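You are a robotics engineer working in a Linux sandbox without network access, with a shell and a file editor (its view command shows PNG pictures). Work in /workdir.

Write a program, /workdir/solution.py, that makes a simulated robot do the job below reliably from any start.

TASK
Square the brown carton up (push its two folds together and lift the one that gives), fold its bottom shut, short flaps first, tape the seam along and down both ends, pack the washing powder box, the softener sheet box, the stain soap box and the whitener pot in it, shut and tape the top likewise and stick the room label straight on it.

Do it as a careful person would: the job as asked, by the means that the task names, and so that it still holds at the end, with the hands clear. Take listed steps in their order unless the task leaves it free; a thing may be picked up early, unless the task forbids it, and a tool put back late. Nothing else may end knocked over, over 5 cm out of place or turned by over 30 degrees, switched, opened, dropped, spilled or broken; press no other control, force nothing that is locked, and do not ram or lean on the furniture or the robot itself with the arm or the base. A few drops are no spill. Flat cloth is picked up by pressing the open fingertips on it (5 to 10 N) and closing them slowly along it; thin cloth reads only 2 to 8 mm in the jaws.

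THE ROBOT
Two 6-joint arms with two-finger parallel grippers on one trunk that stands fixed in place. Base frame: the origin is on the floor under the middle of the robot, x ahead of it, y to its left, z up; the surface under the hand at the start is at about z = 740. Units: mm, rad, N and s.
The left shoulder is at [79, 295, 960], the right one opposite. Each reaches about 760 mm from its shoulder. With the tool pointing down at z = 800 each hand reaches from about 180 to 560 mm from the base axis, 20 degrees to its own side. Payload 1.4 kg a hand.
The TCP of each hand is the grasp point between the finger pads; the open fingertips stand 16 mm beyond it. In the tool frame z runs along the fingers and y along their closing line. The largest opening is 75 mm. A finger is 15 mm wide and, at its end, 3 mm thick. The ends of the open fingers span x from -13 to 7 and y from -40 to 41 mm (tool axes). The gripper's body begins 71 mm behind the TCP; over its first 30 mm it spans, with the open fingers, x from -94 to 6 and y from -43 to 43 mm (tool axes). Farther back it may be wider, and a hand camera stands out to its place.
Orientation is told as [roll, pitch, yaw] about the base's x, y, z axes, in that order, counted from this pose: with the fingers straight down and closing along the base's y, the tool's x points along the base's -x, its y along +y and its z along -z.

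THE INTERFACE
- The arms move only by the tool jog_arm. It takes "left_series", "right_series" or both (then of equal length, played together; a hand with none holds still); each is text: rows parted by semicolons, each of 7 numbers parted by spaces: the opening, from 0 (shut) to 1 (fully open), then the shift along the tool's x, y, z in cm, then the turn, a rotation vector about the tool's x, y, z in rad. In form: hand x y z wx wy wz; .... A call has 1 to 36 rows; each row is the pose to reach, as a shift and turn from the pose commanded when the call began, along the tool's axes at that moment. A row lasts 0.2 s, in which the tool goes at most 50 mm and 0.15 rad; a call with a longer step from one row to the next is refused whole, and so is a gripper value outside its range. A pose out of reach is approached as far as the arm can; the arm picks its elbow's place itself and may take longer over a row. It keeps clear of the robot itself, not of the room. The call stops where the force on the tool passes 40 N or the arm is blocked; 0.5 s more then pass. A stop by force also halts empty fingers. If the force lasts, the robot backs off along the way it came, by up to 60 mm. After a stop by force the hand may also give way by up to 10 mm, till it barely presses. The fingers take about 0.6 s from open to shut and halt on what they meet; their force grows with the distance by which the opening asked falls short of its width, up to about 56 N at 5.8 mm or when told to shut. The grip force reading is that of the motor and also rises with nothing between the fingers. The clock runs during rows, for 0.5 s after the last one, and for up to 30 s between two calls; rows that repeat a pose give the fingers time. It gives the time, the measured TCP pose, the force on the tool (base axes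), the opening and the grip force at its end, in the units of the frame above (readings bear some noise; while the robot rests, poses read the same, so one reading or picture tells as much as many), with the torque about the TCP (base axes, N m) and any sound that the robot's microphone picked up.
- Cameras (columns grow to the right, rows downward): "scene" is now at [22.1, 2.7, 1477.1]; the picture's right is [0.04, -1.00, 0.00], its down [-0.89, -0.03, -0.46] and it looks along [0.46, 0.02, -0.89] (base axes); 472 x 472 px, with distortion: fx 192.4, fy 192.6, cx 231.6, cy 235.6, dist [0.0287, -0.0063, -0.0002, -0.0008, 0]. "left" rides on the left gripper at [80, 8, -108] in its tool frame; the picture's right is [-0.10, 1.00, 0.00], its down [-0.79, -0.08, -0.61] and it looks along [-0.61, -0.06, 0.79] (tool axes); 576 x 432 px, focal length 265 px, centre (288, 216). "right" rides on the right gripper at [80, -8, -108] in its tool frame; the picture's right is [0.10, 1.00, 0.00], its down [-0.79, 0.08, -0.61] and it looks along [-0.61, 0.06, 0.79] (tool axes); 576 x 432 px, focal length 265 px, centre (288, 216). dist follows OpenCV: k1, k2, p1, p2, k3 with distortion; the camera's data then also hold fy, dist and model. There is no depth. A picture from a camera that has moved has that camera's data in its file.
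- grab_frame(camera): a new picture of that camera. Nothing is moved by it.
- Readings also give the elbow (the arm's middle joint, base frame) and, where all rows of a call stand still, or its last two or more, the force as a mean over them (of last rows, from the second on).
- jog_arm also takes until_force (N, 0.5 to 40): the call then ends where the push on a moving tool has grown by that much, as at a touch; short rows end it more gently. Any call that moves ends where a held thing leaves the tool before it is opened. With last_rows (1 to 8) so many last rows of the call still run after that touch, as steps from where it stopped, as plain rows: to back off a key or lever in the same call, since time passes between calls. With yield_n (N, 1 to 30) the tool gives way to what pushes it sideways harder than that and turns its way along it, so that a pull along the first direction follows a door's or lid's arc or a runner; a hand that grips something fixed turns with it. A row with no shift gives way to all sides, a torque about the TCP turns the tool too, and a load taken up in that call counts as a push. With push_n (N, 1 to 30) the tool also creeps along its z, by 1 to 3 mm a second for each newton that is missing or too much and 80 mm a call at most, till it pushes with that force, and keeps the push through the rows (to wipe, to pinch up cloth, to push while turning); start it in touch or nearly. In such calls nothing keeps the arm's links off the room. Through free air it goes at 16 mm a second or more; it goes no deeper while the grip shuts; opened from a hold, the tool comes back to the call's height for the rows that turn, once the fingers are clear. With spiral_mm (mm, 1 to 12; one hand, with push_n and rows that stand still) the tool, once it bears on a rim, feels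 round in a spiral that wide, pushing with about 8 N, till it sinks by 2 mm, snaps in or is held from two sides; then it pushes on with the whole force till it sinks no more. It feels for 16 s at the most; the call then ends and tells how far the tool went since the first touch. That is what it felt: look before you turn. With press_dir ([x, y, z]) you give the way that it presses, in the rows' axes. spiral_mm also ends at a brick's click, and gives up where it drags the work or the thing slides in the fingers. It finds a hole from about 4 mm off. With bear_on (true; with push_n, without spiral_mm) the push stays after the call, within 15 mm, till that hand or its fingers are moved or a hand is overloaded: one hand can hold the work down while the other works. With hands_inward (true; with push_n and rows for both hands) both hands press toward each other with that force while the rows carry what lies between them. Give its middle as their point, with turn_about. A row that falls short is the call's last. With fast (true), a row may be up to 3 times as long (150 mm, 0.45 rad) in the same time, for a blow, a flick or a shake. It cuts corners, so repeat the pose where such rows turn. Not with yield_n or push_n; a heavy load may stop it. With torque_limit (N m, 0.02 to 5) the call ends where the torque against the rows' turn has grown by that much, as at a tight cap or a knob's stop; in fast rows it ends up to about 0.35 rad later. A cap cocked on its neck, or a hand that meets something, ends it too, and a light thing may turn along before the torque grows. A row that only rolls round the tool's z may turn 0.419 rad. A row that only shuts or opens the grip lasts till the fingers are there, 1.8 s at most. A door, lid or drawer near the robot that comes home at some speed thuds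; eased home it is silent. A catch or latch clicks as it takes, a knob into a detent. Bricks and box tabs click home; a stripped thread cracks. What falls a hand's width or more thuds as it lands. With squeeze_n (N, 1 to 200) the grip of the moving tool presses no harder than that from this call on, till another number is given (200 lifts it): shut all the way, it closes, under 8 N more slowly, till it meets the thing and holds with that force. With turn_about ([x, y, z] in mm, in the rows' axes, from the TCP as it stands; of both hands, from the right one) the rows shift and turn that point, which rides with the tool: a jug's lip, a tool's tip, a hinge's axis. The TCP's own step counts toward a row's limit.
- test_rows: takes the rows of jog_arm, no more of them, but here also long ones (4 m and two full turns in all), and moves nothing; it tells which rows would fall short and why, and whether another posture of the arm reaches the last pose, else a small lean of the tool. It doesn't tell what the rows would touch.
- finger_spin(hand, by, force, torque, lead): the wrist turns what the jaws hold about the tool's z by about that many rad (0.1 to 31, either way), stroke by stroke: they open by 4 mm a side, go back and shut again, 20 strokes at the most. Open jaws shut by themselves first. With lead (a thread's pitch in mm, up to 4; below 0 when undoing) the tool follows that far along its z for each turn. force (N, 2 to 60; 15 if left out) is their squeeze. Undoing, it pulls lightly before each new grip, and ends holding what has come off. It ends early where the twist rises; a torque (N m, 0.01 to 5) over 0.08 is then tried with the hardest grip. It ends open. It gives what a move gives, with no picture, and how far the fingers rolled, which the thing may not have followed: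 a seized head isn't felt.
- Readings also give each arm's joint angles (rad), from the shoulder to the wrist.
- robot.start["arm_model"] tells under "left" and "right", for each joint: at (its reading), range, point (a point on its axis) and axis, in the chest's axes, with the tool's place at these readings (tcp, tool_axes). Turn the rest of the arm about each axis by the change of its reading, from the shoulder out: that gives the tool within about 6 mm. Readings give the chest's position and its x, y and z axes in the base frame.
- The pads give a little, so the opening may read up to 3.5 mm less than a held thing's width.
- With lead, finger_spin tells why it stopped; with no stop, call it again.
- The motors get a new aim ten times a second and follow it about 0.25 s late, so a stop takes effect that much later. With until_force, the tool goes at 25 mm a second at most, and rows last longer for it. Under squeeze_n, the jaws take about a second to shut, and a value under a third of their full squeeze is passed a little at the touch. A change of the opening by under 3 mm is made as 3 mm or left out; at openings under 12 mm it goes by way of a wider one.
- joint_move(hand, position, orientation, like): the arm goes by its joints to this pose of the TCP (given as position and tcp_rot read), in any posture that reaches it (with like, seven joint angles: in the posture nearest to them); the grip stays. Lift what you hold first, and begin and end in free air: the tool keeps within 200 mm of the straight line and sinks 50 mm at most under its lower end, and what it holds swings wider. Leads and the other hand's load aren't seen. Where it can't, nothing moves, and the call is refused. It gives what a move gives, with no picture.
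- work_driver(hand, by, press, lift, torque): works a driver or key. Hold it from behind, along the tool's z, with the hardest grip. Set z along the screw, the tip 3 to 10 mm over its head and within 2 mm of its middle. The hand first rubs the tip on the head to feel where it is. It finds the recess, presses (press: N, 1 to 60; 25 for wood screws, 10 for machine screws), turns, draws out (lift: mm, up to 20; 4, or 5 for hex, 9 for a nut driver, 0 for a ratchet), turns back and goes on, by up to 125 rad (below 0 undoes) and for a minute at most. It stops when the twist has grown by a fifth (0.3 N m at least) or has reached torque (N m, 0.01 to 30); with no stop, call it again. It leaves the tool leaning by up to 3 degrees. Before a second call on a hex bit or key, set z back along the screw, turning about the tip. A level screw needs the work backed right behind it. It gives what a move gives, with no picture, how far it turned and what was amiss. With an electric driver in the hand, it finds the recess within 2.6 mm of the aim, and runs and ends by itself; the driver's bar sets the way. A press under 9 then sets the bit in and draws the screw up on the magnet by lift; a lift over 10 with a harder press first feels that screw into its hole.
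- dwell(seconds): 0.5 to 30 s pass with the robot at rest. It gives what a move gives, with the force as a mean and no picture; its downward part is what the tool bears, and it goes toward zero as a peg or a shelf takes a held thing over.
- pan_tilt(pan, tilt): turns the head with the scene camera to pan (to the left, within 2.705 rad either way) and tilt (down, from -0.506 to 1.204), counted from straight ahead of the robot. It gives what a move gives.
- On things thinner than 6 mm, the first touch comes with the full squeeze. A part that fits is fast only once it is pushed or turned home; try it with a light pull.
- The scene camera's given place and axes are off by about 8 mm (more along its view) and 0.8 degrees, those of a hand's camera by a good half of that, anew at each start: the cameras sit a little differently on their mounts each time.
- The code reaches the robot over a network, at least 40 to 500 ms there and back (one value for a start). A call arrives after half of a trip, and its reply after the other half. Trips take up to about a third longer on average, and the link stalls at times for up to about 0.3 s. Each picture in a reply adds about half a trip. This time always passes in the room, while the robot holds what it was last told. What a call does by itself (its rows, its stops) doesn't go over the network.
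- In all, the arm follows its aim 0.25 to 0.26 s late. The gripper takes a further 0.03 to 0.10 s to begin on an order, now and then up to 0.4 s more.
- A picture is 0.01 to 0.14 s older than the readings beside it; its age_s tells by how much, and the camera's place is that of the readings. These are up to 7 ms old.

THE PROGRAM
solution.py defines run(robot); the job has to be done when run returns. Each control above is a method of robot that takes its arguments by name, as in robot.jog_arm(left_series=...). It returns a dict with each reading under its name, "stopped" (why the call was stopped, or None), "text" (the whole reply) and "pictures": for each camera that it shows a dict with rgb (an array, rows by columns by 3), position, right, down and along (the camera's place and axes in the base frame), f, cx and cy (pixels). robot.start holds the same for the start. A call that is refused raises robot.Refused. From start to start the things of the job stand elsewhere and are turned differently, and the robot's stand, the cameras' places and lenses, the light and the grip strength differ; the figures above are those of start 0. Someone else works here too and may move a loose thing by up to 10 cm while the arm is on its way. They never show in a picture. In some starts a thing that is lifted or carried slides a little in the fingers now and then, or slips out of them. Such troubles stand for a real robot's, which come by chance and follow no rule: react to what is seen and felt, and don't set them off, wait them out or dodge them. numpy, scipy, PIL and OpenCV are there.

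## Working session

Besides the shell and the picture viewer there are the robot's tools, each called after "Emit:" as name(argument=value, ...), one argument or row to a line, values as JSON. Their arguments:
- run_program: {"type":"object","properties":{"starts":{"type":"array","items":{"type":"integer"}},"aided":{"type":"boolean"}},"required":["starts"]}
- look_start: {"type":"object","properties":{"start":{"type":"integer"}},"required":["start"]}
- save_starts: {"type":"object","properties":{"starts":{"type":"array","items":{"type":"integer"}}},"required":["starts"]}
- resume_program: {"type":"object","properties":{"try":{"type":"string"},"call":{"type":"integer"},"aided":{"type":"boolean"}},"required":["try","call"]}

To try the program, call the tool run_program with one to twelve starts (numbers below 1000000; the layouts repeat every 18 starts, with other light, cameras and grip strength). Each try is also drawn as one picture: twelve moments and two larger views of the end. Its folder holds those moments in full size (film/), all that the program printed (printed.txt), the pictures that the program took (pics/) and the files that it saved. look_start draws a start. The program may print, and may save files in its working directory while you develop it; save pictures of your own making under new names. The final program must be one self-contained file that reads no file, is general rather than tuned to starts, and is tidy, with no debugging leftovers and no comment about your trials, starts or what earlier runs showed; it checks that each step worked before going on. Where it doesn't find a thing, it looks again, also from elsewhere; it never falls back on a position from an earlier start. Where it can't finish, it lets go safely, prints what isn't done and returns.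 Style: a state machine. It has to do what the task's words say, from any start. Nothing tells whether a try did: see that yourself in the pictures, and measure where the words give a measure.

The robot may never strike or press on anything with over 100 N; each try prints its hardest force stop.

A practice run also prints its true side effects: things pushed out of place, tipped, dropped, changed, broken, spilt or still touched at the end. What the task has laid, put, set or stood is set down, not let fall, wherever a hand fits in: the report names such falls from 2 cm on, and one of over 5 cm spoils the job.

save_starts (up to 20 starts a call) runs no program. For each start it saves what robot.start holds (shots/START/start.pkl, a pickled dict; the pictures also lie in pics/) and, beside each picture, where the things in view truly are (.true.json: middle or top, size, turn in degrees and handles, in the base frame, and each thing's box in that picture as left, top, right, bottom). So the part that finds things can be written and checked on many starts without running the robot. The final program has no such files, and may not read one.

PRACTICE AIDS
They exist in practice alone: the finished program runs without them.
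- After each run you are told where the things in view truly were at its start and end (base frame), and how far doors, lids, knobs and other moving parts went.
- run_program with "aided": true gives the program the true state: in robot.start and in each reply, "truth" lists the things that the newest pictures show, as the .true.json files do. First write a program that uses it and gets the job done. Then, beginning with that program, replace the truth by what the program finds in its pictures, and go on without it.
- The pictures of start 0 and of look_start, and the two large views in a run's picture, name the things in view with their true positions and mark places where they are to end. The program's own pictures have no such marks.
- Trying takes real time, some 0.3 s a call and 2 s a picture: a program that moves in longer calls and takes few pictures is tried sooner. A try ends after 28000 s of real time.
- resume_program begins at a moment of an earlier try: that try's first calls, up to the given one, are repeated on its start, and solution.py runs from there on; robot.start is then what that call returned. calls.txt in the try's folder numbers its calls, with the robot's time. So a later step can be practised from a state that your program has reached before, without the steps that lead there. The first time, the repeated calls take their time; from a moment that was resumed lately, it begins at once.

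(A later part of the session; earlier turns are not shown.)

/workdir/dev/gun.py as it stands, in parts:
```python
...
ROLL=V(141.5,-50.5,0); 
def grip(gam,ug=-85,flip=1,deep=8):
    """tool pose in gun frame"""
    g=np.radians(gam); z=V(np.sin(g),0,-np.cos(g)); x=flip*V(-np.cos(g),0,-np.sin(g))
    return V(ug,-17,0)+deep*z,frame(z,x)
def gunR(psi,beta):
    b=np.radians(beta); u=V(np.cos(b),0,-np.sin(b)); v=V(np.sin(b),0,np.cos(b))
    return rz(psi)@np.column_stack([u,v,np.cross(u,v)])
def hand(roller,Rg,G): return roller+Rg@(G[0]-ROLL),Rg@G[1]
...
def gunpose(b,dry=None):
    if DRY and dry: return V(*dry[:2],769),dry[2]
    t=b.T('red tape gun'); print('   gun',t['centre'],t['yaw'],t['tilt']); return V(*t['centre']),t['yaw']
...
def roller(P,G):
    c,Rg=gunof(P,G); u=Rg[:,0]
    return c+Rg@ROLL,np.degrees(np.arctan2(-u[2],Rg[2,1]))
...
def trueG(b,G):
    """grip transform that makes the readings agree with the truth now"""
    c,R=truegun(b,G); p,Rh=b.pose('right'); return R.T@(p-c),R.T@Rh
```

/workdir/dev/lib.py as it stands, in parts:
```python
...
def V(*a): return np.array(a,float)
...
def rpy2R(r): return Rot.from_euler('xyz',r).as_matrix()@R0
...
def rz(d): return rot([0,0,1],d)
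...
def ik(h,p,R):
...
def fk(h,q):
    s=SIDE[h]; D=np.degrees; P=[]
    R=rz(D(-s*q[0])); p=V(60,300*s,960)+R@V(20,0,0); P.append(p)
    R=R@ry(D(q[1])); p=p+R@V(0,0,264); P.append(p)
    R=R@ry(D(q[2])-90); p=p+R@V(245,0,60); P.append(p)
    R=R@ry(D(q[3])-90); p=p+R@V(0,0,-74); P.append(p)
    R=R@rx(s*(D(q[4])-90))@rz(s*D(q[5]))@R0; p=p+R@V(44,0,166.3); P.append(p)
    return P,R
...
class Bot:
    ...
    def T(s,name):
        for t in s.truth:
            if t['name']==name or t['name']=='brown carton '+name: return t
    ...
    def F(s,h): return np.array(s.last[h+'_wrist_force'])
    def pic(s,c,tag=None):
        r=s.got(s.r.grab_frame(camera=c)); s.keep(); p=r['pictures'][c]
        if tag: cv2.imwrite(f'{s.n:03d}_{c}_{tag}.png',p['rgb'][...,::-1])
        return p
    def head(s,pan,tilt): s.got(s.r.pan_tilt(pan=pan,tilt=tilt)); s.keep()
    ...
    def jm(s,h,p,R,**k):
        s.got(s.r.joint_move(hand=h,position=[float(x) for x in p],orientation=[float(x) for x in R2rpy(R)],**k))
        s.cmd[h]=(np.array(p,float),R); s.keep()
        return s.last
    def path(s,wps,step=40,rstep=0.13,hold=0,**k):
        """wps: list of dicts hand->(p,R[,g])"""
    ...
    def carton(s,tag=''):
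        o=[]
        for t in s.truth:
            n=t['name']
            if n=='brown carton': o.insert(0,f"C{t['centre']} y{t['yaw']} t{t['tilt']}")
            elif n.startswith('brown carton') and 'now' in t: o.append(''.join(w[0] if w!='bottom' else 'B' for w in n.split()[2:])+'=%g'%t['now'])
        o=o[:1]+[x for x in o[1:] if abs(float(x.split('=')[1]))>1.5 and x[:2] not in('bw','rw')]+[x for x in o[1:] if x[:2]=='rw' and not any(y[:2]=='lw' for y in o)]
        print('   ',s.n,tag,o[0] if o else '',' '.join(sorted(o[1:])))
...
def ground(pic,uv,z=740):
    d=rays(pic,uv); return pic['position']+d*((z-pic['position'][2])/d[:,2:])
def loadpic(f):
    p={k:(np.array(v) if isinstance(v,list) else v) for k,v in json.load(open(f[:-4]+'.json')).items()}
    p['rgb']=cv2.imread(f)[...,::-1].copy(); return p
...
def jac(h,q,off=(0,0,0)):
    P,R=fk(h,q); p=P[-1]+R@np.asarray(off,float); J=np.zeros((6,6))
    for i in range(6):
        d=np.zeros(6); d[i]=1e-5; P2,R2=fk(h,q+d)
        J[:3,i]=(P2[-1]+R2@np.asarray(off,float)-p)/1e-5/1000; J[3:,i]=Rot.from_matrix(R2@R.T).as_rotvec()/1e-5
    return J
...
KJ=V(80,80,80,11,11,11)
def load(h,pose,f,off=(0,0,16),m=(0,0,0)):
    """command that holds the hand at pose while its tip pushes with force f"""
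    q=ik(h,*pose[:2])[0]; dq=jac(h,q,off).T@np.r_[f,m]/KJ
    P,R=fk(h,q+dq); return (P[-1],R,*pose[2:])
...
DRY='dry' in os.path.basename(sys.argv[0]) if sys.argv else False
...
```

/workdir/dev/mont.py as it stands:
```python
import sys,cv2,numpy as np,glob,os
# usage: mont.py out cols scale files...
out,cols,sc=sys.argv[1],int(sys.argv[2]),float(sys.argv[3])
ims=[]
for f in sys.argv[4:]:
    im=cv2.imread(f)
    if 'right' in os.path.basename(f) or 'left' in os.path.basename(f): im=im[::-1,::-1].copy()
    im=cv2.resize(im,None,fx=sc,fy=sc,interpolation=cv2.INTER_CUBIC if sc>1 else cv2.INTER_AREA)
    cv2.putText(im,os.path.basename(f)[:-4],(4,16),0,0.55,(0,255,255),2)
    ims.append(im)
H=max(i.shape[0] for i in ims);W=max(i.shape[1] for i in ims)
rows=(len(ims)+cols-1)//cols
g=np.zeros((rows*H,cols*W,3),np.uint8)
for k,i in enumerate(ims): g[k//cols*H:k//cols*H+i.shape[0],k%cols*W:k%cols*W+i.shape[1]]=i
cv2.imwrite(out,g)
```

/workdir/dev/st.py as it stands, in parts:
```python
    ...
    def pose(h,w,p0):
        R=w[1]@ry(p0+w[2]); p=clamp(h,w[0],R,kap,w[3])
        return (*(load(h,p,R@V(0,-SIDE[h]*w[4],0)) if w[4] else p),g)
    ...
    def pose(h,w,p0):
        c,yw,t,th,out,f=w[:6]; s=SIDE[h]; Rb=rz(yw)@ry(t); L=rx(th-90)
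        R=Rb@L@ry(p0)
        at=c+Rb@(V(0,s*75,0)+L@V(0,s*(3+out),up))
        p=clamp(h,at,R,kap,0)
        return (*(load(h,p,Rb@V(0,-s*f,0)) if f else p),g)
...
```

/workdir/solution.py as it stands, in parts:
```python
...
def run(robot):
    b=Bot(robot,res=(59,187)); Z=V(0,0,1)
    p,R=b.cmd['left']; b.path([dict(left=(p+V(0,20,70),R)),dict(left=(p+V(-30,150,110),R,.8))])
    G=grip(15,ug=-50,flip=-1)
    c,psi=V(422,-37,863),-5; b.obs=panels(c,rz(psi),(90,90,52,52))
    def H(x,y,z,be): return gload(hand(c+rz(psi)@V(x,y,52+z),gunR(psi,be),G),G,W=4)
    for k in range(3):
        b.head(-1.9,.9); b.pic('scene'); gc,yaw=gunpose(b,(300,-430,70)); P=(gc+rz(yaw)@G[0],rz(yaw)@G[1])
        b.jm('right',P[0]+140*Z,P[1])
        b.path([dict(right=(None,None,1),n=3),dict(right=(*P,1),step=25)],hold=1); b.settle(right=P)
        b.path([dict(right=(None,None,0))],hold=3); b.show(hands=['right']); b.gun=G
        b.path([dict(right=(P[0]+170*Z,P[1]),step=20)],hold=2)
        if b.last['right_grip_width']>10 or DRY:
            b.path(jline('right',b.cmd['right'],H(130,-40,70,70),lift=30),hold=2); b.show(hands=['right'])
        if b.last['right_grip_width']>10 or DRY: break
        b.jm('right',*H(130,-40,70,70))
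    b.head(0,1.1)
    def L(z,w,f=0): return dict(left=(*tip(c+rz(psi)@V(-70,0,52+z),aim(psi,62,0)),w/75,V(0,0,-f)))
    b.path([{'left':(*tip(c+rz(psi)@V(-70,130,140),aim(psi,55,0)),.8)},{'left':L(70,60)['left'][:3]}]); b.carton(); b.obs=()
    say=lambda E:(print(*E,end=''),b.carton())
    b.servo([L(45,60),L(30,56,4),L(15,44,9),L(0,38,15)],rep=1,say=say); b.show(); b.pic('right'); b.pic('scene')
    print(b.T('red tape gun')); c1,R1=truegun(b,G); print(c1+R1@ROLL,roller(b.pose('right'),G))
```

Emit:
resume_program(
  try="059_start0",
  call=187,
  aided=true,
)

```text
start 0: the program crashed; ended at 348 s after 3 calls; force stops 0; side effects: none; picture: runs/066_start0/film.png
truly, at the start (base frame, mm): brown carton middle [308.0, -19.0, 742.0], turned -90.0 degrees; washing powder box middle [401.0, 391.0, 760.0], turned 145.0 degrees; brown carton inside top [266.0, -19.0, 818.0], turned -90.0 degrees; softener sheet box middle [352.0, 321.0, 757.0], turned 145.0 degrees; stain soap box middle [335.0, 222.0, 757.0], turned 145.0 degrees; whitener pot middle [264.0, 271.0, 764.0], turned 145.0 degrees; room label middle [550.0, -365.0, 815.0], turned -108.0 degrees; brown carton left bottom flap middle [226.0, 17.0, 748.0], turned to 0.0 degrees (shut 90.0, open 0.0); brown carton left wall middle [308.0, 16.0, 748.0], turned to 2.0 degrees (shut 90.0, open 0.0); brown carton front bottom flap middle [222.0, -18.0, 742.0], turned to 0.0 degrees (shut 90.0, open 0.0); brown carton left top flap middle [391.0, 16.0, 748.0], turned to 0.0 degrees (shut 90.0, open 0.0); brown carton front top flap middle [395.0, -19.0, 742.0], turned to 0.0 degrees (shut 90.0, open 0.0); brown carton back bottom flap middle [221.0, -168.0, 751.0], turned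 to 0.0 degrees (shut 90.0, open 0.0); brown carton back wall middle [307.0, -169.0, 751.0], turned to 178.0 degrees (shut 90.0, open 0.0); goods tray middle [350.0, 319.0, 746.0], turned 145.0 degrees; brown carton back top flap middle [394.0, -169.0, 751.0], turned to 0.0 degrees (shut 90.0, open 0.0)
truly, at the end (base frame, mm): brown carton middle [433.0, 40.0, 864.0], turned 175.0 degrees; whitener pot middle [264.0, 271.0, 764.0], turned 145.0 degrees; room label middle [550.0, -365.0, 815.0], turned -108.0 degrees; brown carton front bottom flap middle [430.0, 10.0, 935.0], turned to 53.1 degrees (shut 90.0, open 0.0); brown carton right bottom flap middle [350.0, -32.0, 908.0], turned to 90.0 degrees (shut 90.0, open 0.0); brown carton right wall middle [312.0, -27.0, 864.0], turned to 87.4 degrees (shut 90.0, open 0.0); brown carton back bottom flap middle [416.0, -83.0, 937.0], turned to 50.3 degrees (shut 90.0, open 0.0); brown carton right top flap middle [312.0, -27.0, 782.0], turned to 1.0 degrees (shut 90.0, open 0.0); brown carton back wall middle [413.0, -112.0, 864.0], turned to 92.6 degrees (shut 90.0, open 0.0); brown carton back top flap middle [413.0, -112.0, 778.0], turned to 0.6 degrees (shut 90.0, open 0.0); goods tray middle [350.0, 319.0, 746.0], turned 145.0 degrees
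truly, parts that move: brown carton left bottom flap turns from 90 (shut) to 0 (open) degrees: 0 at the start, 0 to 90 on the way, 90 at the end; brown carton left wall turns from 90 (shut) to 0 (open) degrees: 2 at the start, 2 to 2 on the way, 2 at the end; brown carton front bottom flap turns from 90 (shut) to 0 (open) degrees: 0 at the start, 0 to 90.3 on the way, 53.1 at the end; brown carton left top flap turns from 90 (shut) to 0 (open) degrees: 0 at the start, 0 to 0.1 on the way, 0.1 at the end; brown carton front top flap turns from 90 (shut) to 0 (open) degrees: 0 at the start, 0 to 0 on the way, 0 at the end; brown carton back bottom flap turns from 90 (shut) to 0 (open) degrees: 0 at the start, 0 to 52.2 on the way, 50.3 at the end; brown carton back wall turns from 90 (shut) to 0 (open) degrees: 178 at the start, 92.6 to 178 on the way, 92.6 at the end; brown carton back top flap turns from 90 (shut) to 0 (open) degrees: 0 at the start, 0 to 0.6 on the way, 0.6 at the end
Traceback (most recent call last):
  File "solution.py", line 11, in run
    b.head(-1.9,.9); b.pic('scene'); gc,yaw=gunpose(b,(300,-430,70)); P=(gc+rz(yaw)@G[0],rz(yaw)@G[1])
                                            ~~~~~~~^^^^^^^^^^^^^^^^^
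  File "/workdir/dev/gun.py", line 24, in gunpose
    t=b.T('red tape gun'); print('   gun',t['centre'],t['yaw'],t['tilt']); return V(*t['centre']),t['yaw']
                                          ~^^^^^^^^^^
TypeError: 'NoneType' object is not subscriptable
```

```bash
cd /workdir; for f in shots/0/pics/*true.json; do echo $f; python -c "
import json,sys
d=json.load(open('$f')); print([t['name'].replace('brown carton','') for t in d['things']]); print([t for t in d['things'] if 'gun' in t['name']])"; done; ls runs/066*/pics runs/063*/pics | head -30; cat runs/063*/solution.py; head -5 runs/063*/printed.txt
```

```text
shots/0/pics/000_left.true.json
['', 'washing powder box', ' inside', 'softener sheet box', 'stain soap box', 'whitener pot', 'room label', ' left bottom flap', ' left wall', ' front bottom flap', ' left top flap', ' front top flap', ' back bottom flap', ' back wall', 'goods tray', ' back top flap']
[]
shots/0/pics/000_right.true.json
['', 'washing powder box', ' inside', 'softener sheet box', 'stain soap box', 'whitener pot', 'room label', ' left bottom flap', ' left wall', ' front bottom flap', ' left top flap', ' front top flap', ' back bottom flap', ' back wall', 'goods tray', ' back top flap']
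[]
shots/0/pics/000_scene.true.json
['', 'washing powder box', ' inside', 'softener sheet box', 'stain soap box', 'whitener pot', 'room label', ' left bottom flap', ' left wall', ' front bottom flap', ' left top flap', ' front top flap', ' back bottom flap', ' back wall', 'goods tray', ' back top flap']
[]
runs/063_start0/pics:
237_right.json
237_right.png
238_scene.json
238_scene.png
243_right.json
243_right.png
244_scene.json
244_scene.png
246_right.json
246_right.png
247_scene.json
247_scene.png

runs/066_start0/pics:
242_scene.json
242_scene.png
245_scene.json
245_scene.png
import sys; sys.path.insert(0,'/workdir/dev')
from col import *
from gun import *
def run(robot):
    b=Bot(robot,res=(60,181)); Z=V(0,0,1)
    c,psi=V(421,-37.5,863),-10.5
    G=grip(15,ug=-55,flip=-1); b.gun=G
    def H(x,y,z,be): return gload(hand(c+rz(psi)@V(x,y,52+z),gunR(psi,be),G),G,W=4)
    W=jline('right',b.cmd['right'],H(60,-170,60,70),n=80,lift=60); b.head(-.9,1.1); b.pic('right'); b.pic('scene')
    for i,w in enumerate(W[:12]):
        b.path([w]); t=b.T('red tape gun'); p,R=b.pose('right')
        print(b.n,p,b.last['right_grip_width'],b.last['right_grasp_force'],b.F('right'),b.last['right_torque'],t and (R.T@(V(*t['centre'])-p),t['handles'][0],t['tilt']))
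        if b.last['right_grip_width']<10 and not DRY: return
        if i>=3: b.pic('right'); b.pic('scene')
185 [ 261.1 -480.6  921.2] 21.8 56.1 [-1.  -0.2 -7.5] [-0.31, 0.17, -0.08] (array([ 46.2, -23.7,   8.7]), [222.0, -502.0, 928.0], 4)
186 [ 263.  -478.8  925. ] 21.8 56.4 [-0.2  0.3 -7.5] [-0.38, 0.23, -0.06] (array([ 45.9, -24.6,   9.2]), [224.0, -502.0, 932.0], 4)
187 [ 264.9 -477.2  930.2] 21.8 56.4 [-0.9 -0.5 -9.1] [-0.41, 0.28, -0.06] (array([ 45.7, -23.7,   8.8]), [227.0, -502.0, 937.0], 5)
188 [ 267.7 -475.   935.6] 21.8 55.9 [-1.5  0.1 -9. ] [-0.44, 0.3, -0.08] (array([ 44.8, -24.8,   8.9]), [231.0, -501.0, 943.0], 6)
191 [ 277.7 -467.6  948.3] 23.8 0.1 [-1.3  0.1 -4.2] [-0.12, 0.06, -0.15] (array([  7.6, -20.4, 113.7]), [258.0, -486.0, 908.0], 50)
```

```bash
cd /workdir && python - <<'EOF'
import pickle,glob
for r in ('057','058','059','063','064','066'):
    L=pickle.load(open(glob.glob(f'runs/{r}*/state.pkl')[0],'rb'))
    ks=sorted(L)
    print(r,[(k,len(L[k][2].get('truth',[])),any('gun' in t['name'] for t in L[k][2].get('truth',[]))) for k in ks[-14:]])
EOF
```

```text
057 [(156, 16, True), (157, 16, True), (158, 16, True), (159, 16, True), (160, 16, True), (161, 16, True), (162, 16, True), (163, 16, True), (164, 16, True), (165, 16, True), (166, 16, True), (167, 16, True), (168, 16, False), (169, 15, False)]
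058 [(161, 16, True), (162, 16, True), (163, 16, True), (164, 16, True), (165, 16, True), (166, 16, True), (167, 16, True), (168, 16, True), (169, 16, True), (170, 16, True), (171, 16, True), (172, 16, True), (173, 16, True), (174, 16, True)]
059 [(174, 16, True), (175, 16, True), (176, 16, False), (177, 16, False), (178, 16, False), (179, 16, False), (180, 16, False), (181, 16, False), (182, 16, False), (183, 16, False), (184, 16, False), (185, 16, False), (186, 16, False), (187, 16, False)]
063 [(182, 16, True), (183, 16, True), (184, 16, True), (185, 16, True), (186, 16, True), (187, 16, True), (188, 16, True), (189, 16, True), (190, 16, True), (191, 16, True), (192, 16, True), (193, 16, True), (194, 16, True), (195, 16, True)]
064 [(156, 16, True), (157, 16, True), (158, 16, True), (159, 16, True), (160, 16, True), (161, 16, True), (162, 16, True), (163, 16, True), (164, 16, True), (165, 16, True), (166, 16, True), (167, 16, True), (168, 16, False), (169, 16, False)]
066 [(177, 16, False), (178, 16, False), (179, 16, False), (180, 16, False), (181, 16, False), (182, 16, False), (183, 16, False), (184, 16, False), (185, 16, False), (186, 16, False), (187, 16, False), (188, 16, False), (189, 16, False), (190, 16, False)]
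```

```bash
cd /workdir && python -c "
import cv2
a=cv2.imread('runs/066_start0/pics/245_scene.png'); b=cv2.imread('runs/066_start0/pics/242_scene.png')
import numpy as np
cv2.imwrite('/tmp/v.png',cv2.resize(np.hstack([a,b]),None,fx=1.5,fy=1.5,interpolation=cv2.INTER_CUBIC))"; cat runs/066*/pics/245_scene.json
```

```text
{"position": [-72.5, -77.5, 1491.6], "right": [-0.9465, 0.3227, 0.0], "down": [0.2532, 0.7425, -0.6201], "along": [-0.2001, -0.5869, -0.7845], "f": 192.4, "cx": 231.6, "cy": 235.6, "fy": 192.6, "dist": [0.0287, -0.0063, -0.0002, -0.0008, 0], "model": "radial", "age_s": 0.027}
```

View /tmp/v.png

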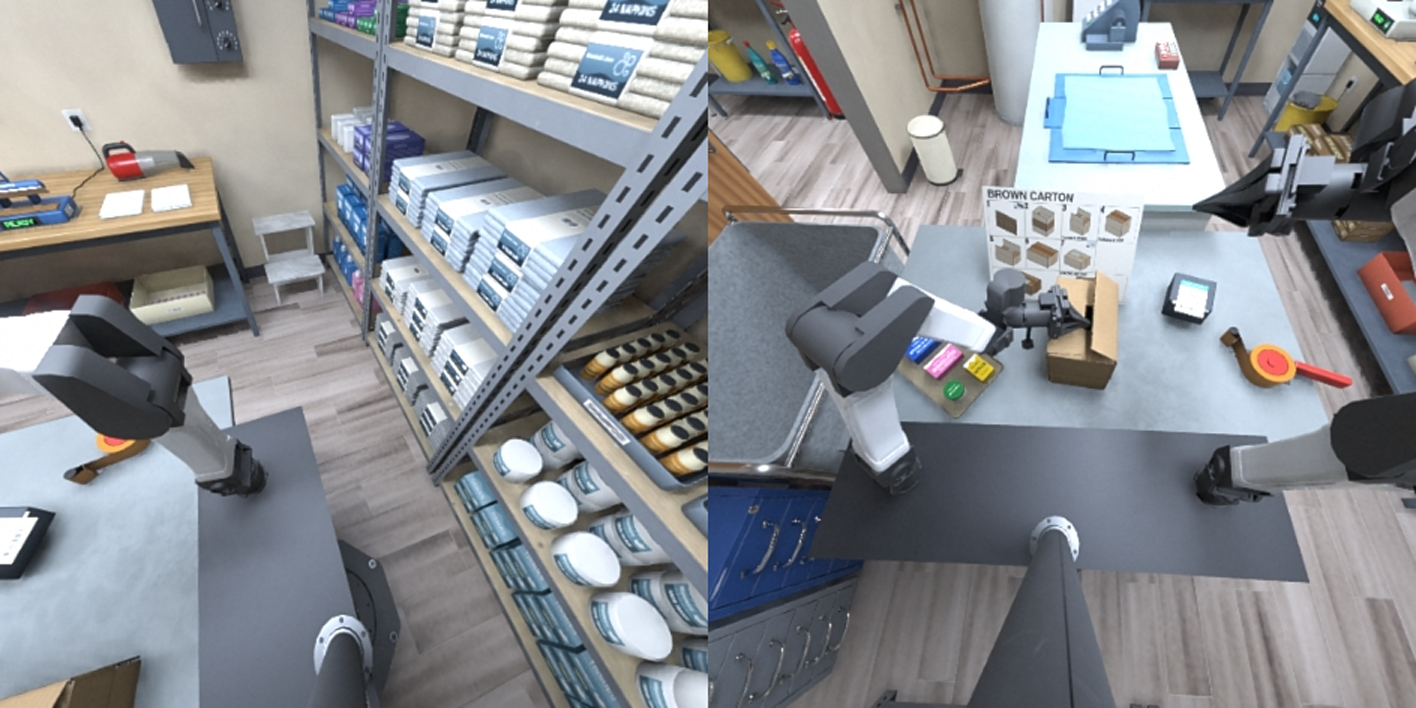

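```bash
cd /workdir && cat > dev/vis.py <<'EOF'
from lib import *
def hsv(p): return cv2.cvtColor(p['rgb'],cv2.COLOR_RGB2HSV).astype(int).transpose(2,0,1)
def blobs(m,amin=10):
    n,l,st,ce=cv2.connectedComponentsWithStats(m.astype(np.uint8))
    return [np.argwhere(l==i)[:,::-1].astype(float) for i in range(1,n) if st[i,4]>=amin]
def findgun(p):
    H,S,Vv=hsv(p); red=((H<6)|(H>172))&(S>130)&(Vv>90); B=[]
    for q in blobs(red,40):
        g=ground(p,q,793); c=g.mean(0); w,v=np.linalg.eigh(np.cov(g[:,:2].T))
        if 150<c[0]<750 and -800<c[1]<-100: B.append((c,np.sqrt(w)*2,v[:,1],len(q)))
    return B
EOF
python - <<'EOF'
import sys; sys.path.insert(0,'/workdir/dev')
from vis import *
for f in ['runs/066_start0/pics/242_scene.png','shots/0/pics/000_scene.png']:
    p=loadpic(f)
    for b in findgun(p): print(b)
    print()
EOF
```

```text
(array([ 370.8, -546.7,  793. ]), array([33.8, 34.5]), array([0.5, 0.9]), 222)
(array([ 338.7, -660.1,  793. ]), array([17.6, 65.5]), array([0.3, 0.9]), 231)

(array([ 345. , -390.3,  793. ]), array([30.4, 36.1]), array([-1. , -0.3]), 186)
(array([ 227.5, -359.4,  793. ]), array([ 4.2, 51.1]), array([-1. ,  0.3]), 50)
```

```bash
cd /workdir && python - <<'EOF'
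s=open('solution.py').read()
s=s.replace("b.head(-1.9,.9); b.pic('scene'); gc,yaw=gunpose(b,(300,-430,70));","gc,yaw=V(357,-579,769),66;")
s=s.replace("range(3)","range(1)")
s=s.replace("        b.jm('right',*H(130,-40,70,70))\n    b.head(0,1.1)\n","        b.pic('scene'); return\n")
s=s.replace("        b.path([dict(right=(None,None,1),n=3),","        b.pic('right')\n        if b.T('red tape gun') and not DRY: gc,yaw=gunpose(b); P=(gc+rz(yaw)@G[0],rz(yaw)@G[1])\n        b.path([dict(right=(None,None,1),n=3),")
open('solution.py','w').write(s)
EOF
python dev/dry.py | grep -o 'line.*\|dry ok.*\|!!.*\|Error.*'
```

```text
!! reach right row 0 [ 353.  -629.7  901.3] [-1.01, 1.0, 0.73, 1.56, 1.35, 0.97] -0.03reach
```

```bash
cd /workdir && sed -i 's/140\*Z/90*Z/; s/P\[0\]+170\*Z/P[0]+V(0,60,110)/' solution.py && python dev/dry.py | grep -o 'line.*\|dry ok.*\|!!.*\|Error.*'
```

```text
line [15] r ik 0.17 obs 99@0/8 room 2
line [16] r ik 0.42 obs 99@0/4 room 2
dry ok, 24 s
```

Emit:
resume_program(
  try="059_start0",
  call=187,
  aided=true,
)

```text
start 0: the program ran to its end; ended at 374 s after 18 calls; force stops 0; side effects: kit carton back bottom is still touched; kit carton front bottom is still touched; kit gun is still touched; picture: runs/067_start0/film.png
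truly, at the start (base frame, mm): brown carton middle [308.0, -19.0, 742.0], turned -90.0 degrees; washing powder box middle [401.0, 391.0, 760.0], turned 145.0 degrees; brown carton inside top [266.0, -19.0, 818.0], turned -90.0 degrees; softener sheet box middle [352.0, 321.0, 757.0], turned 145.0 degrees; stain soap box middle [335.0, 222.0, 757.0], turned 145.0 degrees; whitener pot middle [264.0, 271.0, 764.0], turned 145.0 degrees; room label middle [550.0, -365.0, 815.0], turned -108.0 degrees; brown carton left bottom flap middle [226.0, 17.0, 748.0], turned to 0.0 degrees (shut 90.0, open 0.0); brown carton left wall middle [308.0, 16.0, 748.0], turned to 2.0 degrees (shut 90.0, open 0.0); brown carton front bottom flap middle [222.0, -18.0, 742.0], turned to 0.0 degrees (shut 90.0, open 0.0); brown carton left top flap middle [391.0, 16.0, 748.0], turned to 0.0 degrees (shut 90.0, open 0.0); brown carton front top flap middle [395.0, -19.0, 742.0], turned to 0.0 degrees (shut 90.0, open 0.0); brown carton back bottom flap middle [221.0, -168.0, 751.0], turned to 0.0 degrees (shut 90.0, open 0.0); brown carton back wall middle [307.0, -169.0, 751.0], turned to 178.0 degrees (shut 90.0, open 0.0); goods tray middle [350.0, 319.0, 746.0], turned 145.0 degrees; brown carton back top flap middle [394.0, -169.0, 751.0], turned to 0.0 degrees (shut 90.0, open 0.0)
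truly, at the end (base frame, mm): brown carton middle [432.0, 39.0, 864.0], turned 175.0 degrees; softener sheet box middle [352.0, 321.0, 757.0], turned 145.0 degrees; stain soap box middle [335.0, 222.0, 757.0], turned 145.0 degrees; whitener pot middle [264.0, 271.0, 764.0], turned 145.0 degrees; room label middle [550.0, -365.0, 815.0], turned -108.0 degrees; brown carton right bottom flap middle [348.0, -32.0, 908.0], turned to 90.0 degrees (shut 90.0, open 0.0); brown carton right wall middle [311.0, -27.0, 864.0], turned to 87.4 degrees (shut 90.0, open 0.0); red tape gun middle [552.0, -93.0, 1124.0], turned -4.0 degrees; brown carton back bottom flap middle [415.0, -75.0, 912.0], turned to 90.3 degrees (shut 90.0, open 0.0); brown carton front bottom flap middle [429.0, 1.0, 912.0], turned to 90.3 degrees (shut 90.0, open 0.0); brown carton right top flap middle [311.0, -27.0, 782.0], turned to 1.0 degrees (shut 90.0, open 0.0); carton leaflet middle [679.0, 12.0, 873.0], turned -93.0 degrees; goods tray middle [350.0, 319.0, 746.0], turned 145.0 degrees; label feeder middle [575.0, -373.0, 777.0], turned -108.0 degrees
truly, parts that move: brown carton left bottom flap turns from 90 (shut) to 0 (open) degrees: 0 at the start, 0 to 90 on the way, 90 at the end; brown carton left wall turns from 90 (shut) to 0 (open) degrees: 2 at the start, 2 to 2 on the way, 2 at the end; brown carton front bottom flap turns from 90 (shut) to 0 (open) degrees: 0 at the start, 0 to 90.3 on the way, 90.3 at the end; brown carton left top flap turns from 90 (shut) to 0 (open) degrees: 0 at the start, 0 to 0.1 on the way, 0.1 at the end; brown carton front top flap turns from 90 (shut) to 0 (open) degrees: 0 at the start, 0 to 0 on the way, 0 at the end; brown carton back bottom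 flap turns from 90 (shut) to 0 (open) degrees: 0 at the start, 0 to 90.3 on the way, 90.3 at the end; brown carton back wall turns from 90 (shut) to 0 (open) degrees: 178 at the start, 92.6 to 178 on the way, 92.6 at the end; brown carton back top flap turns from 90 (shut) to 0 (open) degrees: 0 at the start, 0 to 0 on the way, 0 at the end
   gun [362.0, -585.0, 769.0] 69.0 0
195  r p [ 358.4 -635.9  761.8] err [-0.7  0.  12.2] rerr [ 0.6  0.2 -1. ] F [-1.8  1.2  3.8] w 21.8 55.9
197  r p [ 519.8  -78.2 1157.3] err [  5.4  -2.7 -46.3] rerr [-2.6 11.2 -2.8] F [10.4  1.2  1.5] w 21.8 56.1
    198  C[432.0, 39.0, 864.0] y175.0 t90 bBf=52.2 fBf=53.1 lBf=90 rBf=90 rw=87.4
[-2.9  2.7  1.2]    199  C[432.0, 39.0, 864.0] y175.0 t90 bBf=52.2 fBf=53.1 lBf=90 rBf=90 rw=87.4
[-2.2  2.4 -2.7]    200  C[432.0, 39.0, 864.0] y175.0 t90 bBf=60.5 fBf=61.4 lBf=90 rBf=90 rw=87.4
[-2.5  3.2 -7.8]    201  C[432.0, 39.0, 864.0] y175.0 t90 bBf=81.6 fBf=81.5 lBf=90 rBf=90 rw=87.4
[-2.6  4.  -2.3]    202  C[432.0, 39.0, 864.0] y175.0 t90 bBf=90.3 fBf=90.3 lBf=90 rBf=90 rw=87.4
[-2.6  3.8 -2.4]    203  C[432.0, 39.0, 864.0] y175.0 t90 bBf=90.3 fBf=90.3 lBf=90 rBf=90 rw=87.4
203  l p [342.2 -26.4 926.7] err [ 22.1 -17.6  42.7] rerr [-5.8 -7.2  0.8] F [-0.6 -0.9 15.3] w 37.3 0.0
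203  r p [ 519.4  -78.2 1157.6] err [  5.   -2.7 -46. ] rerr [-2.5 11.1 -2.8] F [10.   0.5  1.3] w 21.8 55.9
{'name': 'red tape gun', 'centre': [552.0, -93.0, 1124.0], 'size': [307.0, 125.0, 58.0], 'yaw': -4.0, 'tilt': 91, 'foot_top_z': [958.0, 1290.0], 'handles': [[498.0, -88.0, 1202.0]]}
[564.  -91.8 974.2] (array([537.3, -92.4, 966.4]), np.float64(74.18826833390904))
```

```bash
cd /workdir && ls runs/067*/pics runs/067*/film; python dev/mont.py /tmp/v.png 2 1.3 $(ls runs/067*/pics/*.png | tail -2)
```

```text
runs/067_start0/film:
00_343s.png
01_343s.png
02_344s.png
03_344s.png
04_344s.png
05_365s.png
06_365s.png
07_374s.png
08_374s.png
09_374s.png
10_374s.png
11_374s.png

runs/067_start0/pics:
242_scene.json
242_scene.png
245_right.json
245_right.png
260_right.json
260_right.png
261_scene.json
261_scene.png
```

View /tmp/v.png

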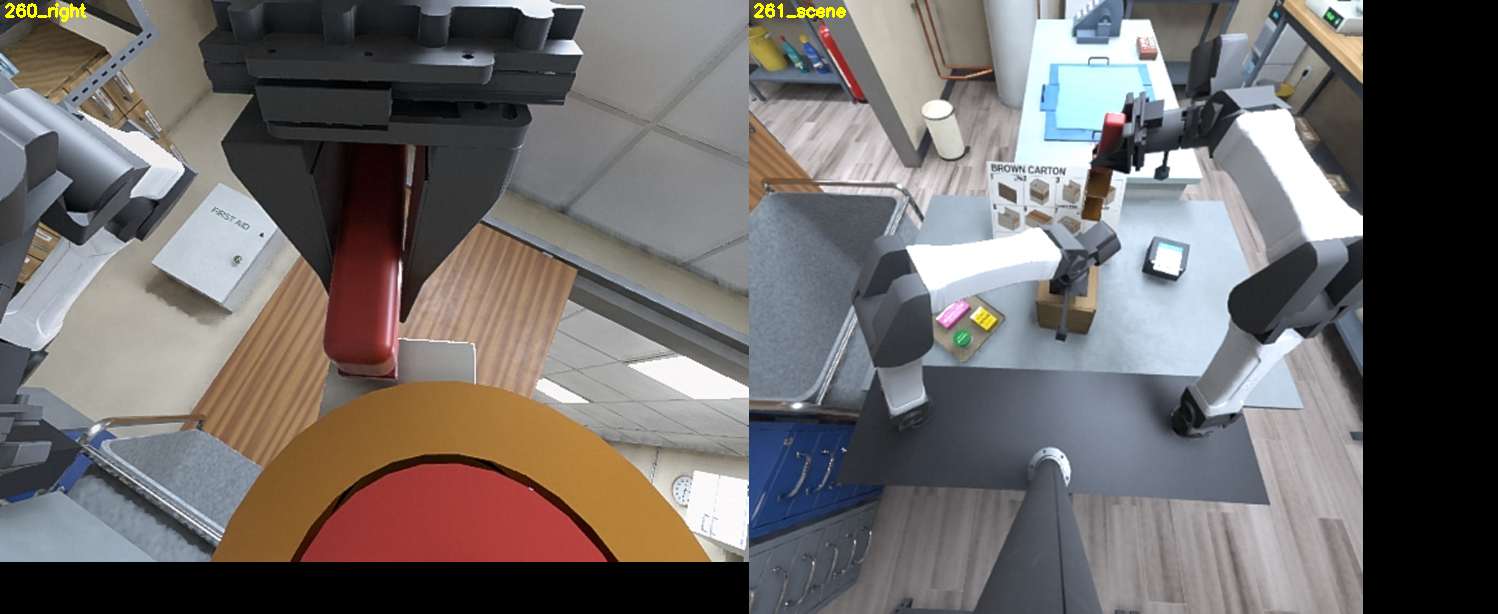

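```bash
cd /workdir
cat >> dev/gun.py <<'EOF'
class GS:
    """servo of the gun's roller in the box frame"""
    def __init__(s,b,c,psi,G,top=52,true=True):
        s.b,s.c,s.psi,s.G0,s.top,s.true=b,c,psi,G,top,true; s.G=trueG(b,G) if true else G
        s.dq=ik('right',*b.cmd['right'])[0]-ik('right',*b.pose('right'))[0]
    def now(s):
        p,be=roller(s.b.pose('right'),s.G); return rz(-s.psi)@(p-s.c)-V(0,0,s.top),be
    def go(s,wps,n=2,gain=.7,rep=0,tol=3,say=True):
        b=s.b
        for k,(x,y,z,be,*f) in enumerate(list(wps)+[wps[-1]]*rep):
            P=hand(s.c+rz(s.psi)@V(x,y,s.top+z),gunR(s.psi,be),s.G); q0=ik('right',*P)[0]; q=q0+s.dq
            if f: q=q+jac('right',q0,s.G[1].T@(ROLL-s.G[0])).T@np.r_[rz(s.psi)@V(f[0],0,f[1]),0,0,0]/KJ
            A,R=fk('right',q); b.path([dict(right=(A[-1],R),n=n)],hold=1)
            if s.true: s.G=trueG(b,s.G0); P=hand(s.c+rz(s.psi)@V(x,y,s.top+z),gunR(s.psi,be),s.G); q0=ik('right',*P)[0]
            if not DRY: s.dq=np.clip(s.dq+gain*(q0-ik('right',*b.pose('right'))[0]),-.4,.4)
            p,bb=s.now()
            if say and not DRY: print(b.n,(x,y,z,be),p,round(bb),b.F('right'),end=''); b.carton()
            if k>=len(wps)-1 and np.linalg.norm(p-V(x,y,z))<tol: break
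EOF
cat > solution.py <<'EOF'
import sys; sys.path.insert(0,'/workdir/dev')
from col import *
from gun import *
def run(robot):
    b=Bot(robot,res=(67,205)); Z=V(0,0,1)
    G=grip(15,ug=-50,flip=-1); b.gun=G
    c,psi=V(422,-37,863),-5
    b.pic('right'); g=GS(b,c,psi,G)
    g.go([(150,-20,50,72),(150,0,20,78),(150,0,-20,85),(145,0,-50,85)],rep=2)
    g.go([(133,0,-50,85),(126,0,-50,85,-3,0),(126,0,-50,85,-6,0),(126,0,-35,85,-6,0),(126,0,-20,85,-6,0),(126,0,-5,82,-6,0),(123,0,8,80,-4,-3),(112,0,12,76,-1,-6),(95,0,12,74,0,-6),(70,0,12,72,0,-6),(45,0,12,72,0,-6)])
    b.pic('scene'); b.pic('left'); b.pic('right')
EOF
python dev/dry.py | grep -o 'line.*\|dry ok.*\|!!.*\|Error.*'
```

```text
line [9] r ik 0.04 obs 99@0/3 room 225
dry ok, 18 s
```

Emit:
resume_program(
  try="067_start0",
  call=205,
  aided=true,
)

```text
start 0: the program ran to its end; ended at 397 s after 21 calls; force stops 0; side effects: kit carton back bottom is still touched; kit carton front bottom is still touched; kit gun is still touched; picture: runs/068_start0/film.png
truly, at the start (base frame, mm): brown carton middle [308.0, -19.0, 742.0], turned -90.0 degrees; washing powder box middle [401.0, 391.0, 760.0], turned 145.0 degrees; brown carton inside top [266.0, -19.0, 818.0], turned -90.0 degrees; softener sheet box middle [352.0, 321.0, 757.0], turned 145.0 degrees; stain soap box middle [335.0, 222.0, 757.0], turned 145.0 degrees; whitener pot middle [264.0, 271.0, 764.0], turned 145.0 degrees; room label middle [550.0, -365.0, 815.0], turned -108.0 degrees; brown carton left bottom flap middle [226.0, 17.0, 748.0], turned to 0.0 degrees (shut 90.0, open 0.0); brown carton left wall middle [308.0, 16.0, 748.0], turned to 2.0 degrees (shut 90.0, open 0.0); brown carton front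 bottom flap middle [222.0, -18.0, 742.0], turned to 0.0 degrees (shut 90.0, open 0.0); brown carton left top flap middle [391.0, 16.0, 748.0], turned to 0.0 degrees (shut 90.0, open 0.0); brown carton front top flap middle [395.0, -19.0, 742.0], turned to 0.0 degrees (shut 90.0, open 0.0); brown carton back bottom flap middle [221.0, -168.0, 751.0], turned to 0.0 degrees (shut 90.0, open 0.0); brown carton back wall middle [307.0, -169.0, 751.0], turned to 178.0 degrees (shut 90.0, open 0.0); goods tray middle [350.0, 319.0, 746.0], turned 145.0 degrees; brown carton back top flap middle [394.0, -169.0, 751.0], turned to 0.0 degrees (shut 90.0, open 0.0)
truly, at the end (base frame, mm): brown carton middle [409.0, 37.0, 864.0], turned 176.0 degrees; brown carton inside top [403.0, -39.0, 906.0], turned 176.0 degrees; softener sheet box middle [352.0, 321.0, 757.0], turned 145.0 degrees; stain soap box middle [335.0, 222.0, 757.0], turned 145.0 degrees; whitener pot middle [264.0, 271.0, 764.0], turned 145.0 degrees; room label middle [550.0, -365.0, 815.0], turned -108.0 degrees; brown carton right bottom flap middle [326.0, -35.0, 908.0], turned to 90.0 degrees (shut 90.0, open 0.0); brown carton right wall middle [288.0, -30.0, 864.0], turned to 87.4 degrees (shut 90.0, open 0.0); red tape gun middle [469.0, -42.0, 1075.0], turned -2.0 degrees; brown carton back bottom flap middle [393.0, -77.0, 912.0], turned to 90.3 degrees (shut 90.0, open 0.0); brown carton front bottom flap middle [406.0, -1.0, 912.0], turned to 90.3 degrees (shut 90.0, open 0.0); brown carton back wall middle [390.0, -115.0, 864.0], turned to 92.6 degrees (shut 90.0, open 0.0); brown carton right top flap middle [288.0, -30.0, 782.0], turned to 1.0 degrees (shut 90.0, open 0.0); carton leaflet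 middle [689.0, 12.0, 873.0], turned -91.0 degrees; goods tray middle [350.0, 319.0, 746.0], turned 145.0 degrees
truly, parts that move: brown carton left bottom flap turns from 90 (shut) to 0 (open) degrees: 0 at the start, 0 to 90 on the way, 90 at the end; brown carton left wall turns from 90 (shut) to 0 (open) degrees: 2 at the start, 2 to 2 on the way, 2 at the end; brown carton front bottom flap turns from 90 (shut) to 0 (open) degrees: 0 at the start, 0 to 90.3 on the way, 90.3 at the end; brown carton left top flap turns from 90 (shut) to 0 (open) degrees: 0 at the start, 0 to 0.1 on the way, 0.1 at the end; brown carton front top flap turns from 90 (shut) to 0 (open) degrees: 0 at the start, 0 to 0 on the way, 0 at the end; brown carton back bottom flap turns from 90 (shut) to 0 (open) degrees: 0 at the start, 0 to 90.3 on the way, 90.3 at the end; brown carton back wall turns from 90 (shut) to 0 (open) degrees: 178 at the start, 92.6 to 178 on the way, 92.6 at the end; brown carton back top flap turns from 90 (shut) to 0 (open) degrees: 0 at the start, 0 to 0 on the way, 0 at the end
207 (150, -20, 50, 72) [164.7  -6.3  78.4] 66 [-3.8 -1.3 -5.2]    207  C[432.0, 39.0, 864.0] y175.0 t90 bBf=90.3 fBf=90.3 rBf=90 rw=87.4
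208 (150, 0, 20, 78) [144.6  -4.   13.8] 77 [-6.9 -1.5 -6.9]    208  C[432.0, 39.0, 864.0] y175.0 t90 bBf=90.3 fBf=90.3 rBf=90 rw=87.4
209 (150, 0, -20, 85) [124.2 -13.7 -31. ] 84 [ 4.8  0.4 -0.5]    209  C[432.0, 38.0, 864.0] y175.0 t90 bBf=90.3 fBf=90.3 rBf=90 rw=87.4
210 (145, 0, -50, 85) [125.7 -13.1 -65.8] 86 [ 5.5 -0.4 -0.2]    210  C[432.0, 38.0, 864.0] y175.0 t90 bBf=90.3 fBf=90.3 rBf=90 rw=87.4
211 (145, 0, -50, 85) [ 118.   -31.1 -140.2] 89 [ 2.3  0.9 -2.3]    211  C[432.0, 38.0, 864.0] y175.0 t90 bBf=90.3 fBf=90.3 rBf=90 rw=87.4
212 (145, 0, -50, 85) [ 107.8  -27.7 -161.9] 92 [-12.   -1.4  -3.6]    212  C[432.0, 38.0, 864.0] y175.0 t90 bBf=90.3 fBf=90.3 rBf=90 rw=87.4
213 (133, 0, -50, 85) [ 107.7  -30.6 -161.6] 93 [19.3  0.   1.7]    213  C[432.0, 38.0, 864.0] y175.0 t90 bBf=90.3 fBf=90.3 rBf=90 rw=87.4
214 (126, 0, -50, 85) [ 111.    -1.7 -121.5] 92 [-4.3 -3.3 -9.4]    214  C[423.0, 42.0, 864.0] y177.0 t90 bBf=90.3 fBf=90.3 rBf=90 rw=87.4
215 (126, 0, -50, 85) [  96.   -15.5 -117.8] 94 [21.9  2.7 -7.9]    215  C[409.0, 37.0, 864.0] y175.0 t90 bBf=90.3 fBf=90.3 rBf=90 rw=87.4
  # 216 ['heard: rip']
216 (126, 0, -35, 85) [102.   -1.6 -36.4] 90 [ 8.4  0.2 -8.8]    216  C[409.0, 37.0, 864.0] y175.0 t90 bBf=90.3 fBf=90.3 rBf=90 rw=87.4
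217 (126, 0, -20, 85) [101.2 -12.8 -27.7] 86 [23.7  1.7 -0.3]    217  C[409.0, 37.0, 864.0] y175.0 t90 bBf=90.3 fBf=90.3 rBf=90 rw=87.4
  # 218 ['heard: rip']
218 (126, 0, -5, 82) [103.3 -14.6 -57.8] 87 [ 7.7 -1.6 -3.2]    218  C[409.0, 37.0, 864.0] y175.0 t90 bBf=90.3 fBf=90.3 rBf=90 rw=87.4
219 (123, 0, 8, 80) [101.8 -15.1 -93.6] 91 [ 1.1 -2.6 -6.5]    219  C[409.0, 37.0, 864.0] y175.0 t90 bBf=90.3 fBf=90.3 rBf=90 rw=87.4
220 (112, 0, 12, 76) [102.6  -5.7 -75. ] 88 [ 8.6 -1.2 -8.3]    220  C[409.0, 37.0, 864.0] y176.0 t90 bBf=90.3 fBf=90.3 rBf=90 rw=87.4
  # 221 ['heard: snap, rip']
221 (95, 0, 12, 74) [-25.4 -10.3  10.9] 95 [3.  0.3 0.1]    221  C[409.0, 37.0, 864.0] y176.0 t90 bBf=90.3 fBf=90.3 rBf=90 rw=87.4
  # 222 ['heard: snap, rip']
222 (70, 0, 12, 72) [-21.    6.1  10.8] 88 [6.9 0.2 5. ]    222  C[409.0, 37.0, 864.0] y176.0 t90 bBf=90.3 fBf=90.3 rBf=90 rw=87.4
  # 223 ['heard: rip']
223 (45, 0, 12, 72) [30.3  1.5 10.4] 76 [6.8 0.1 4.3]    223  C[409.0, 37.0, 864.0] y176.0 t90 bBf=90.3 fBf=90.3 rBf=90 rw=87.4
```

```bash
cd /workdir && python - <<'EOF'
import sys; sys.path.insert(0,'/workdir/dev')
from gun import *
L=pickle.load(open('runs/068_start0/state.pkl','rb'))
np.set_printoptions(precision=2)
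G=grip(15,ug=-50,flip=-1)
for k in list(range(196,198))+list(range(205,224)):
    cmd,g,last=L[k]; q=q6(last,'right'); qc=ik('right',*cmd['right'])[0]
    P=(V(*last['right_position']),rpy2R(last['right_tcp_rot'])); qr=ik('right',*P)[0]
    t=[t for t in last['truth'] if 'gun' in t['name']]
    print(k,'cmd',qc,'q-cmd',q-qc,'ik-q %.2f'%abs(qr-q).max(),np.round(roller(P,G)[0]),round(roller(P,G)[1]),last['right_grip_width'],t and (t[0]['centre'],t[0]['handles'][0],t[0]['tilt']))
EOF
python dev/mont.py /tmp/v.png 3 1 $(ls runs/068*/pics/*.png | tail -3)
```

```text
196 cmd [-0.92  0.8   1.21  1.27  1.35  1.  ] q-cmd [ 0.    0.04 -0.01 -0.06  0.04 -0.02] ik-q 0.00 [ 458. -420.  851.] 94 21.8 ([350.0, -535.0, 854.0], [344.0, -629.0, 861.0], 4)
197 cmd [ 0.18  0.39  0.98  0.71  0.41 -0.95] q-cmd [0.   0.06 0.01 0.09 0.05 0.05] ik-q 0.00 [537. -93. 966.] 74 21.8 ([553.0, -93.0, 1123.0], [499.0, -88.0, 1202.0], 91)
205 cmd [ 0.35  0.16  1.51  0.47  0.61 -0.7 ] q-cmd [-0.17  0.29 -0.52  0.33 -0.15 -0.2 ] ik-q 0.00 [537. -92. 966.] 74 21.8 ([552.0, -93.0, 1124.0], [498.0, -88.0, 1202.0], 91)
206 cmd [ 0.18  0.39  0.98  0.71  0.41 -0.95] q-cmd [0.   0.06 0.01 0.09 0.05 0.05] ik-q 0.00 [537. -92. 966.] 74 21.8 ([552.0, -93.0, 1124.0], [498.0, -88.0, 1202.0], 91)
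207 cmd [ 0.22  0.77  0.29  1.1   0.46 -0.92] q-cmd [-0.   -0.08  0.2  -0.06  0.01  0.03] ik-q 0.02 [557. -72. 990.] 74 21.8 ([574.0, -65.0, 1143.0], [520.0, -67.0, 1221.0], 93)
208 cmd [ 0.25  0.83  0.35  1.07  0.51 -0.82] q-cmd [-0.   -0.    0.07  0.02  0.01  0.01] ik-q 0.02 [535. -69. 935.] 84 21.8 ([583.0, -55.0, 1078.0], [545.0, -52.0, 1165.0], 90)
209 cmd [ 0.23  0.86  0.46  1.01  0.47 -0.78] q-cmd [ 0.   -0.02  0.08  0.04  0.05  0.01] ik-q 0.00 [518. -75. 893.] 91 21.8 ([580.0, -60.0, 1030.0], [553.0, -54.0, 1121.0], 88)
210 cmd [ 0.22  0.85  0.64  0.86  0.43 -0.77] q-cmd [ 0.    0.    0.04  0.06  0.06 -0.  ] ik-q 0.00 [520. -75. 856.] 93 21.8 ([586.0, -64.0, 994.0], [562.0, -59.0, 1086.0], 89)
211 cmd [ 0.22  1.01  0.64  1.12  0.38 -0.89] q-cmd [-0.01 -0.04  0.08 -0.13  0.1  -0.03] ik-q 0.00 [507. -90. 786.] 97 21.8 ([585.0, -72.0, 917.0], [566.0, -64.0, 1010.0], 86)
212 cmd [ 0.24  1.08  0.64  1.19  0.36 -0.81] q-cmd [-0.02 -0.03  0.01 -0.15  0.1  -0.11] ik-q 0.00 [494. -89. 769.] 101 21.8 ([584.0, -70.0, 892.0], [571.0, -62.0, 986.0], 86)
213 cmd [ 0.25  1.06  0.64  1.26  0.34 -0.85] q-cmd [-0.04 -0.02  0.02 -0.23  0.13 -0.06] ik-q 0.00 [492. -88. 768.] 101 21.8 ([584.0, -69.0, 892.0], [571.0, -62.0, 986.0], 86)
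214 cmd [ 0.29  1.16  0.26  1.41  0.34 -0.52] q-cmd [-0.03 -0.1   0.21 -0.35  0.16 -0.22] ik-q 0.01 [490. -61. 815.] 102 22.1 ([588.0, -44.0, 933.0], [574.0, -36.0, 1027.0], 86)
215 cmd [ 0.28  0.99  0.45  1.5   0.24 -0.52] q-cmd [-0.03  0.05  0.04 -0.37  0.25 -0.23] ik-q 0.00 [472. -70. 821.] 105 22.1 ([578.0, -53.0, 934.0], [568.0, -44.0, 1029.0], 85)
216 cmd [ 0.27  0.96  0.26  1.5   0.24 -0.41] q-cmd [-0.03 -0.02  0.13 -0.35  0.24 -0.24] ik-q 0.01 [478. -59. 897.] 101 22.1 ([574.0, -52.0, 1020.0], [557.0, -48.0, 1113.0], 89)
217 cmd [ 0.27  0.77  0.61  1.4   0.21 -0.56] q-cmd [-0.03  0.03  0.02 -0.32  0.26 -0.19] ik-q 0.01 [477. -69. 897.] 97 22.1 ([562.0, -60.0, 1032.0], [538.0, -56.0, 1124.0], 89)
218 cmd [ 0.28  0.87  0.63  1.42  0.22 -0.56] q-cmd [-0.04 -0.02  0.02 -0.35  0.25 -0.22] ik-q 0.00 [477. -71. 869.] 99 22.1 ([567.0, -59.0, 1001.0], [545.0, -54.0, 1093.0], 88)
219 cmd [ 0.29  0.94  0.62  1.4   0.28 -0.57] q-cmd [-0.05  0.   -0.03 -0.32  0.18 -0.21] ik-q 0.01 [478. -71. 839.] 102 22.1 ([575.0, -57.0, 962.0], [559.0, -51.0, 1056.0], 87)
220 cmd [ 0.32  0.86  0.55  1.35  0.41 -0.57] q-cmd [-0.04  0.05  0.01 -0.25  0.13 -0.2 ] ik-q 0.00 [480. -64. 857.] 98 22.1 ([569.0, -43.0, 983.0], [548.0, -33.0, 1076.0], 85)
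221 cmd [ 0.33  0.5   0.93  1.13  0.44 -0.61] q-cmd [ 0.    0.01  0.01 -0.05  0.06 -0.04] ik-q 0.00 [370. -56. 940.] 104 21.8 ([459.0, -38.0, 1062.0], [450.0, -31.0, 1157.0], 86)
222 cmd [ 0.34  0.28  1.34  0.66  0.51 -0.65] q-cmd [ 0.    0.02 -0.02  0.06 -0.03  0.05] ik-q 0.00 [378. -41. 933.] 96 21.8 ([447.0, -33.0, 1069.0], [426.0, -34.0, 1162.0], 91)
223 cmd [ 0.35  0.16  1.51  0.47  0.61 -0.7 ] q-cmd [-0.    0.02 -0.02  0.05 -0.02  0.04] ik-q 0.00 [427. -49. 925.] 83 21.8 ([466.0, -42.0, 1075.0], [426.0, -40.0, 1161.0], 91)
```

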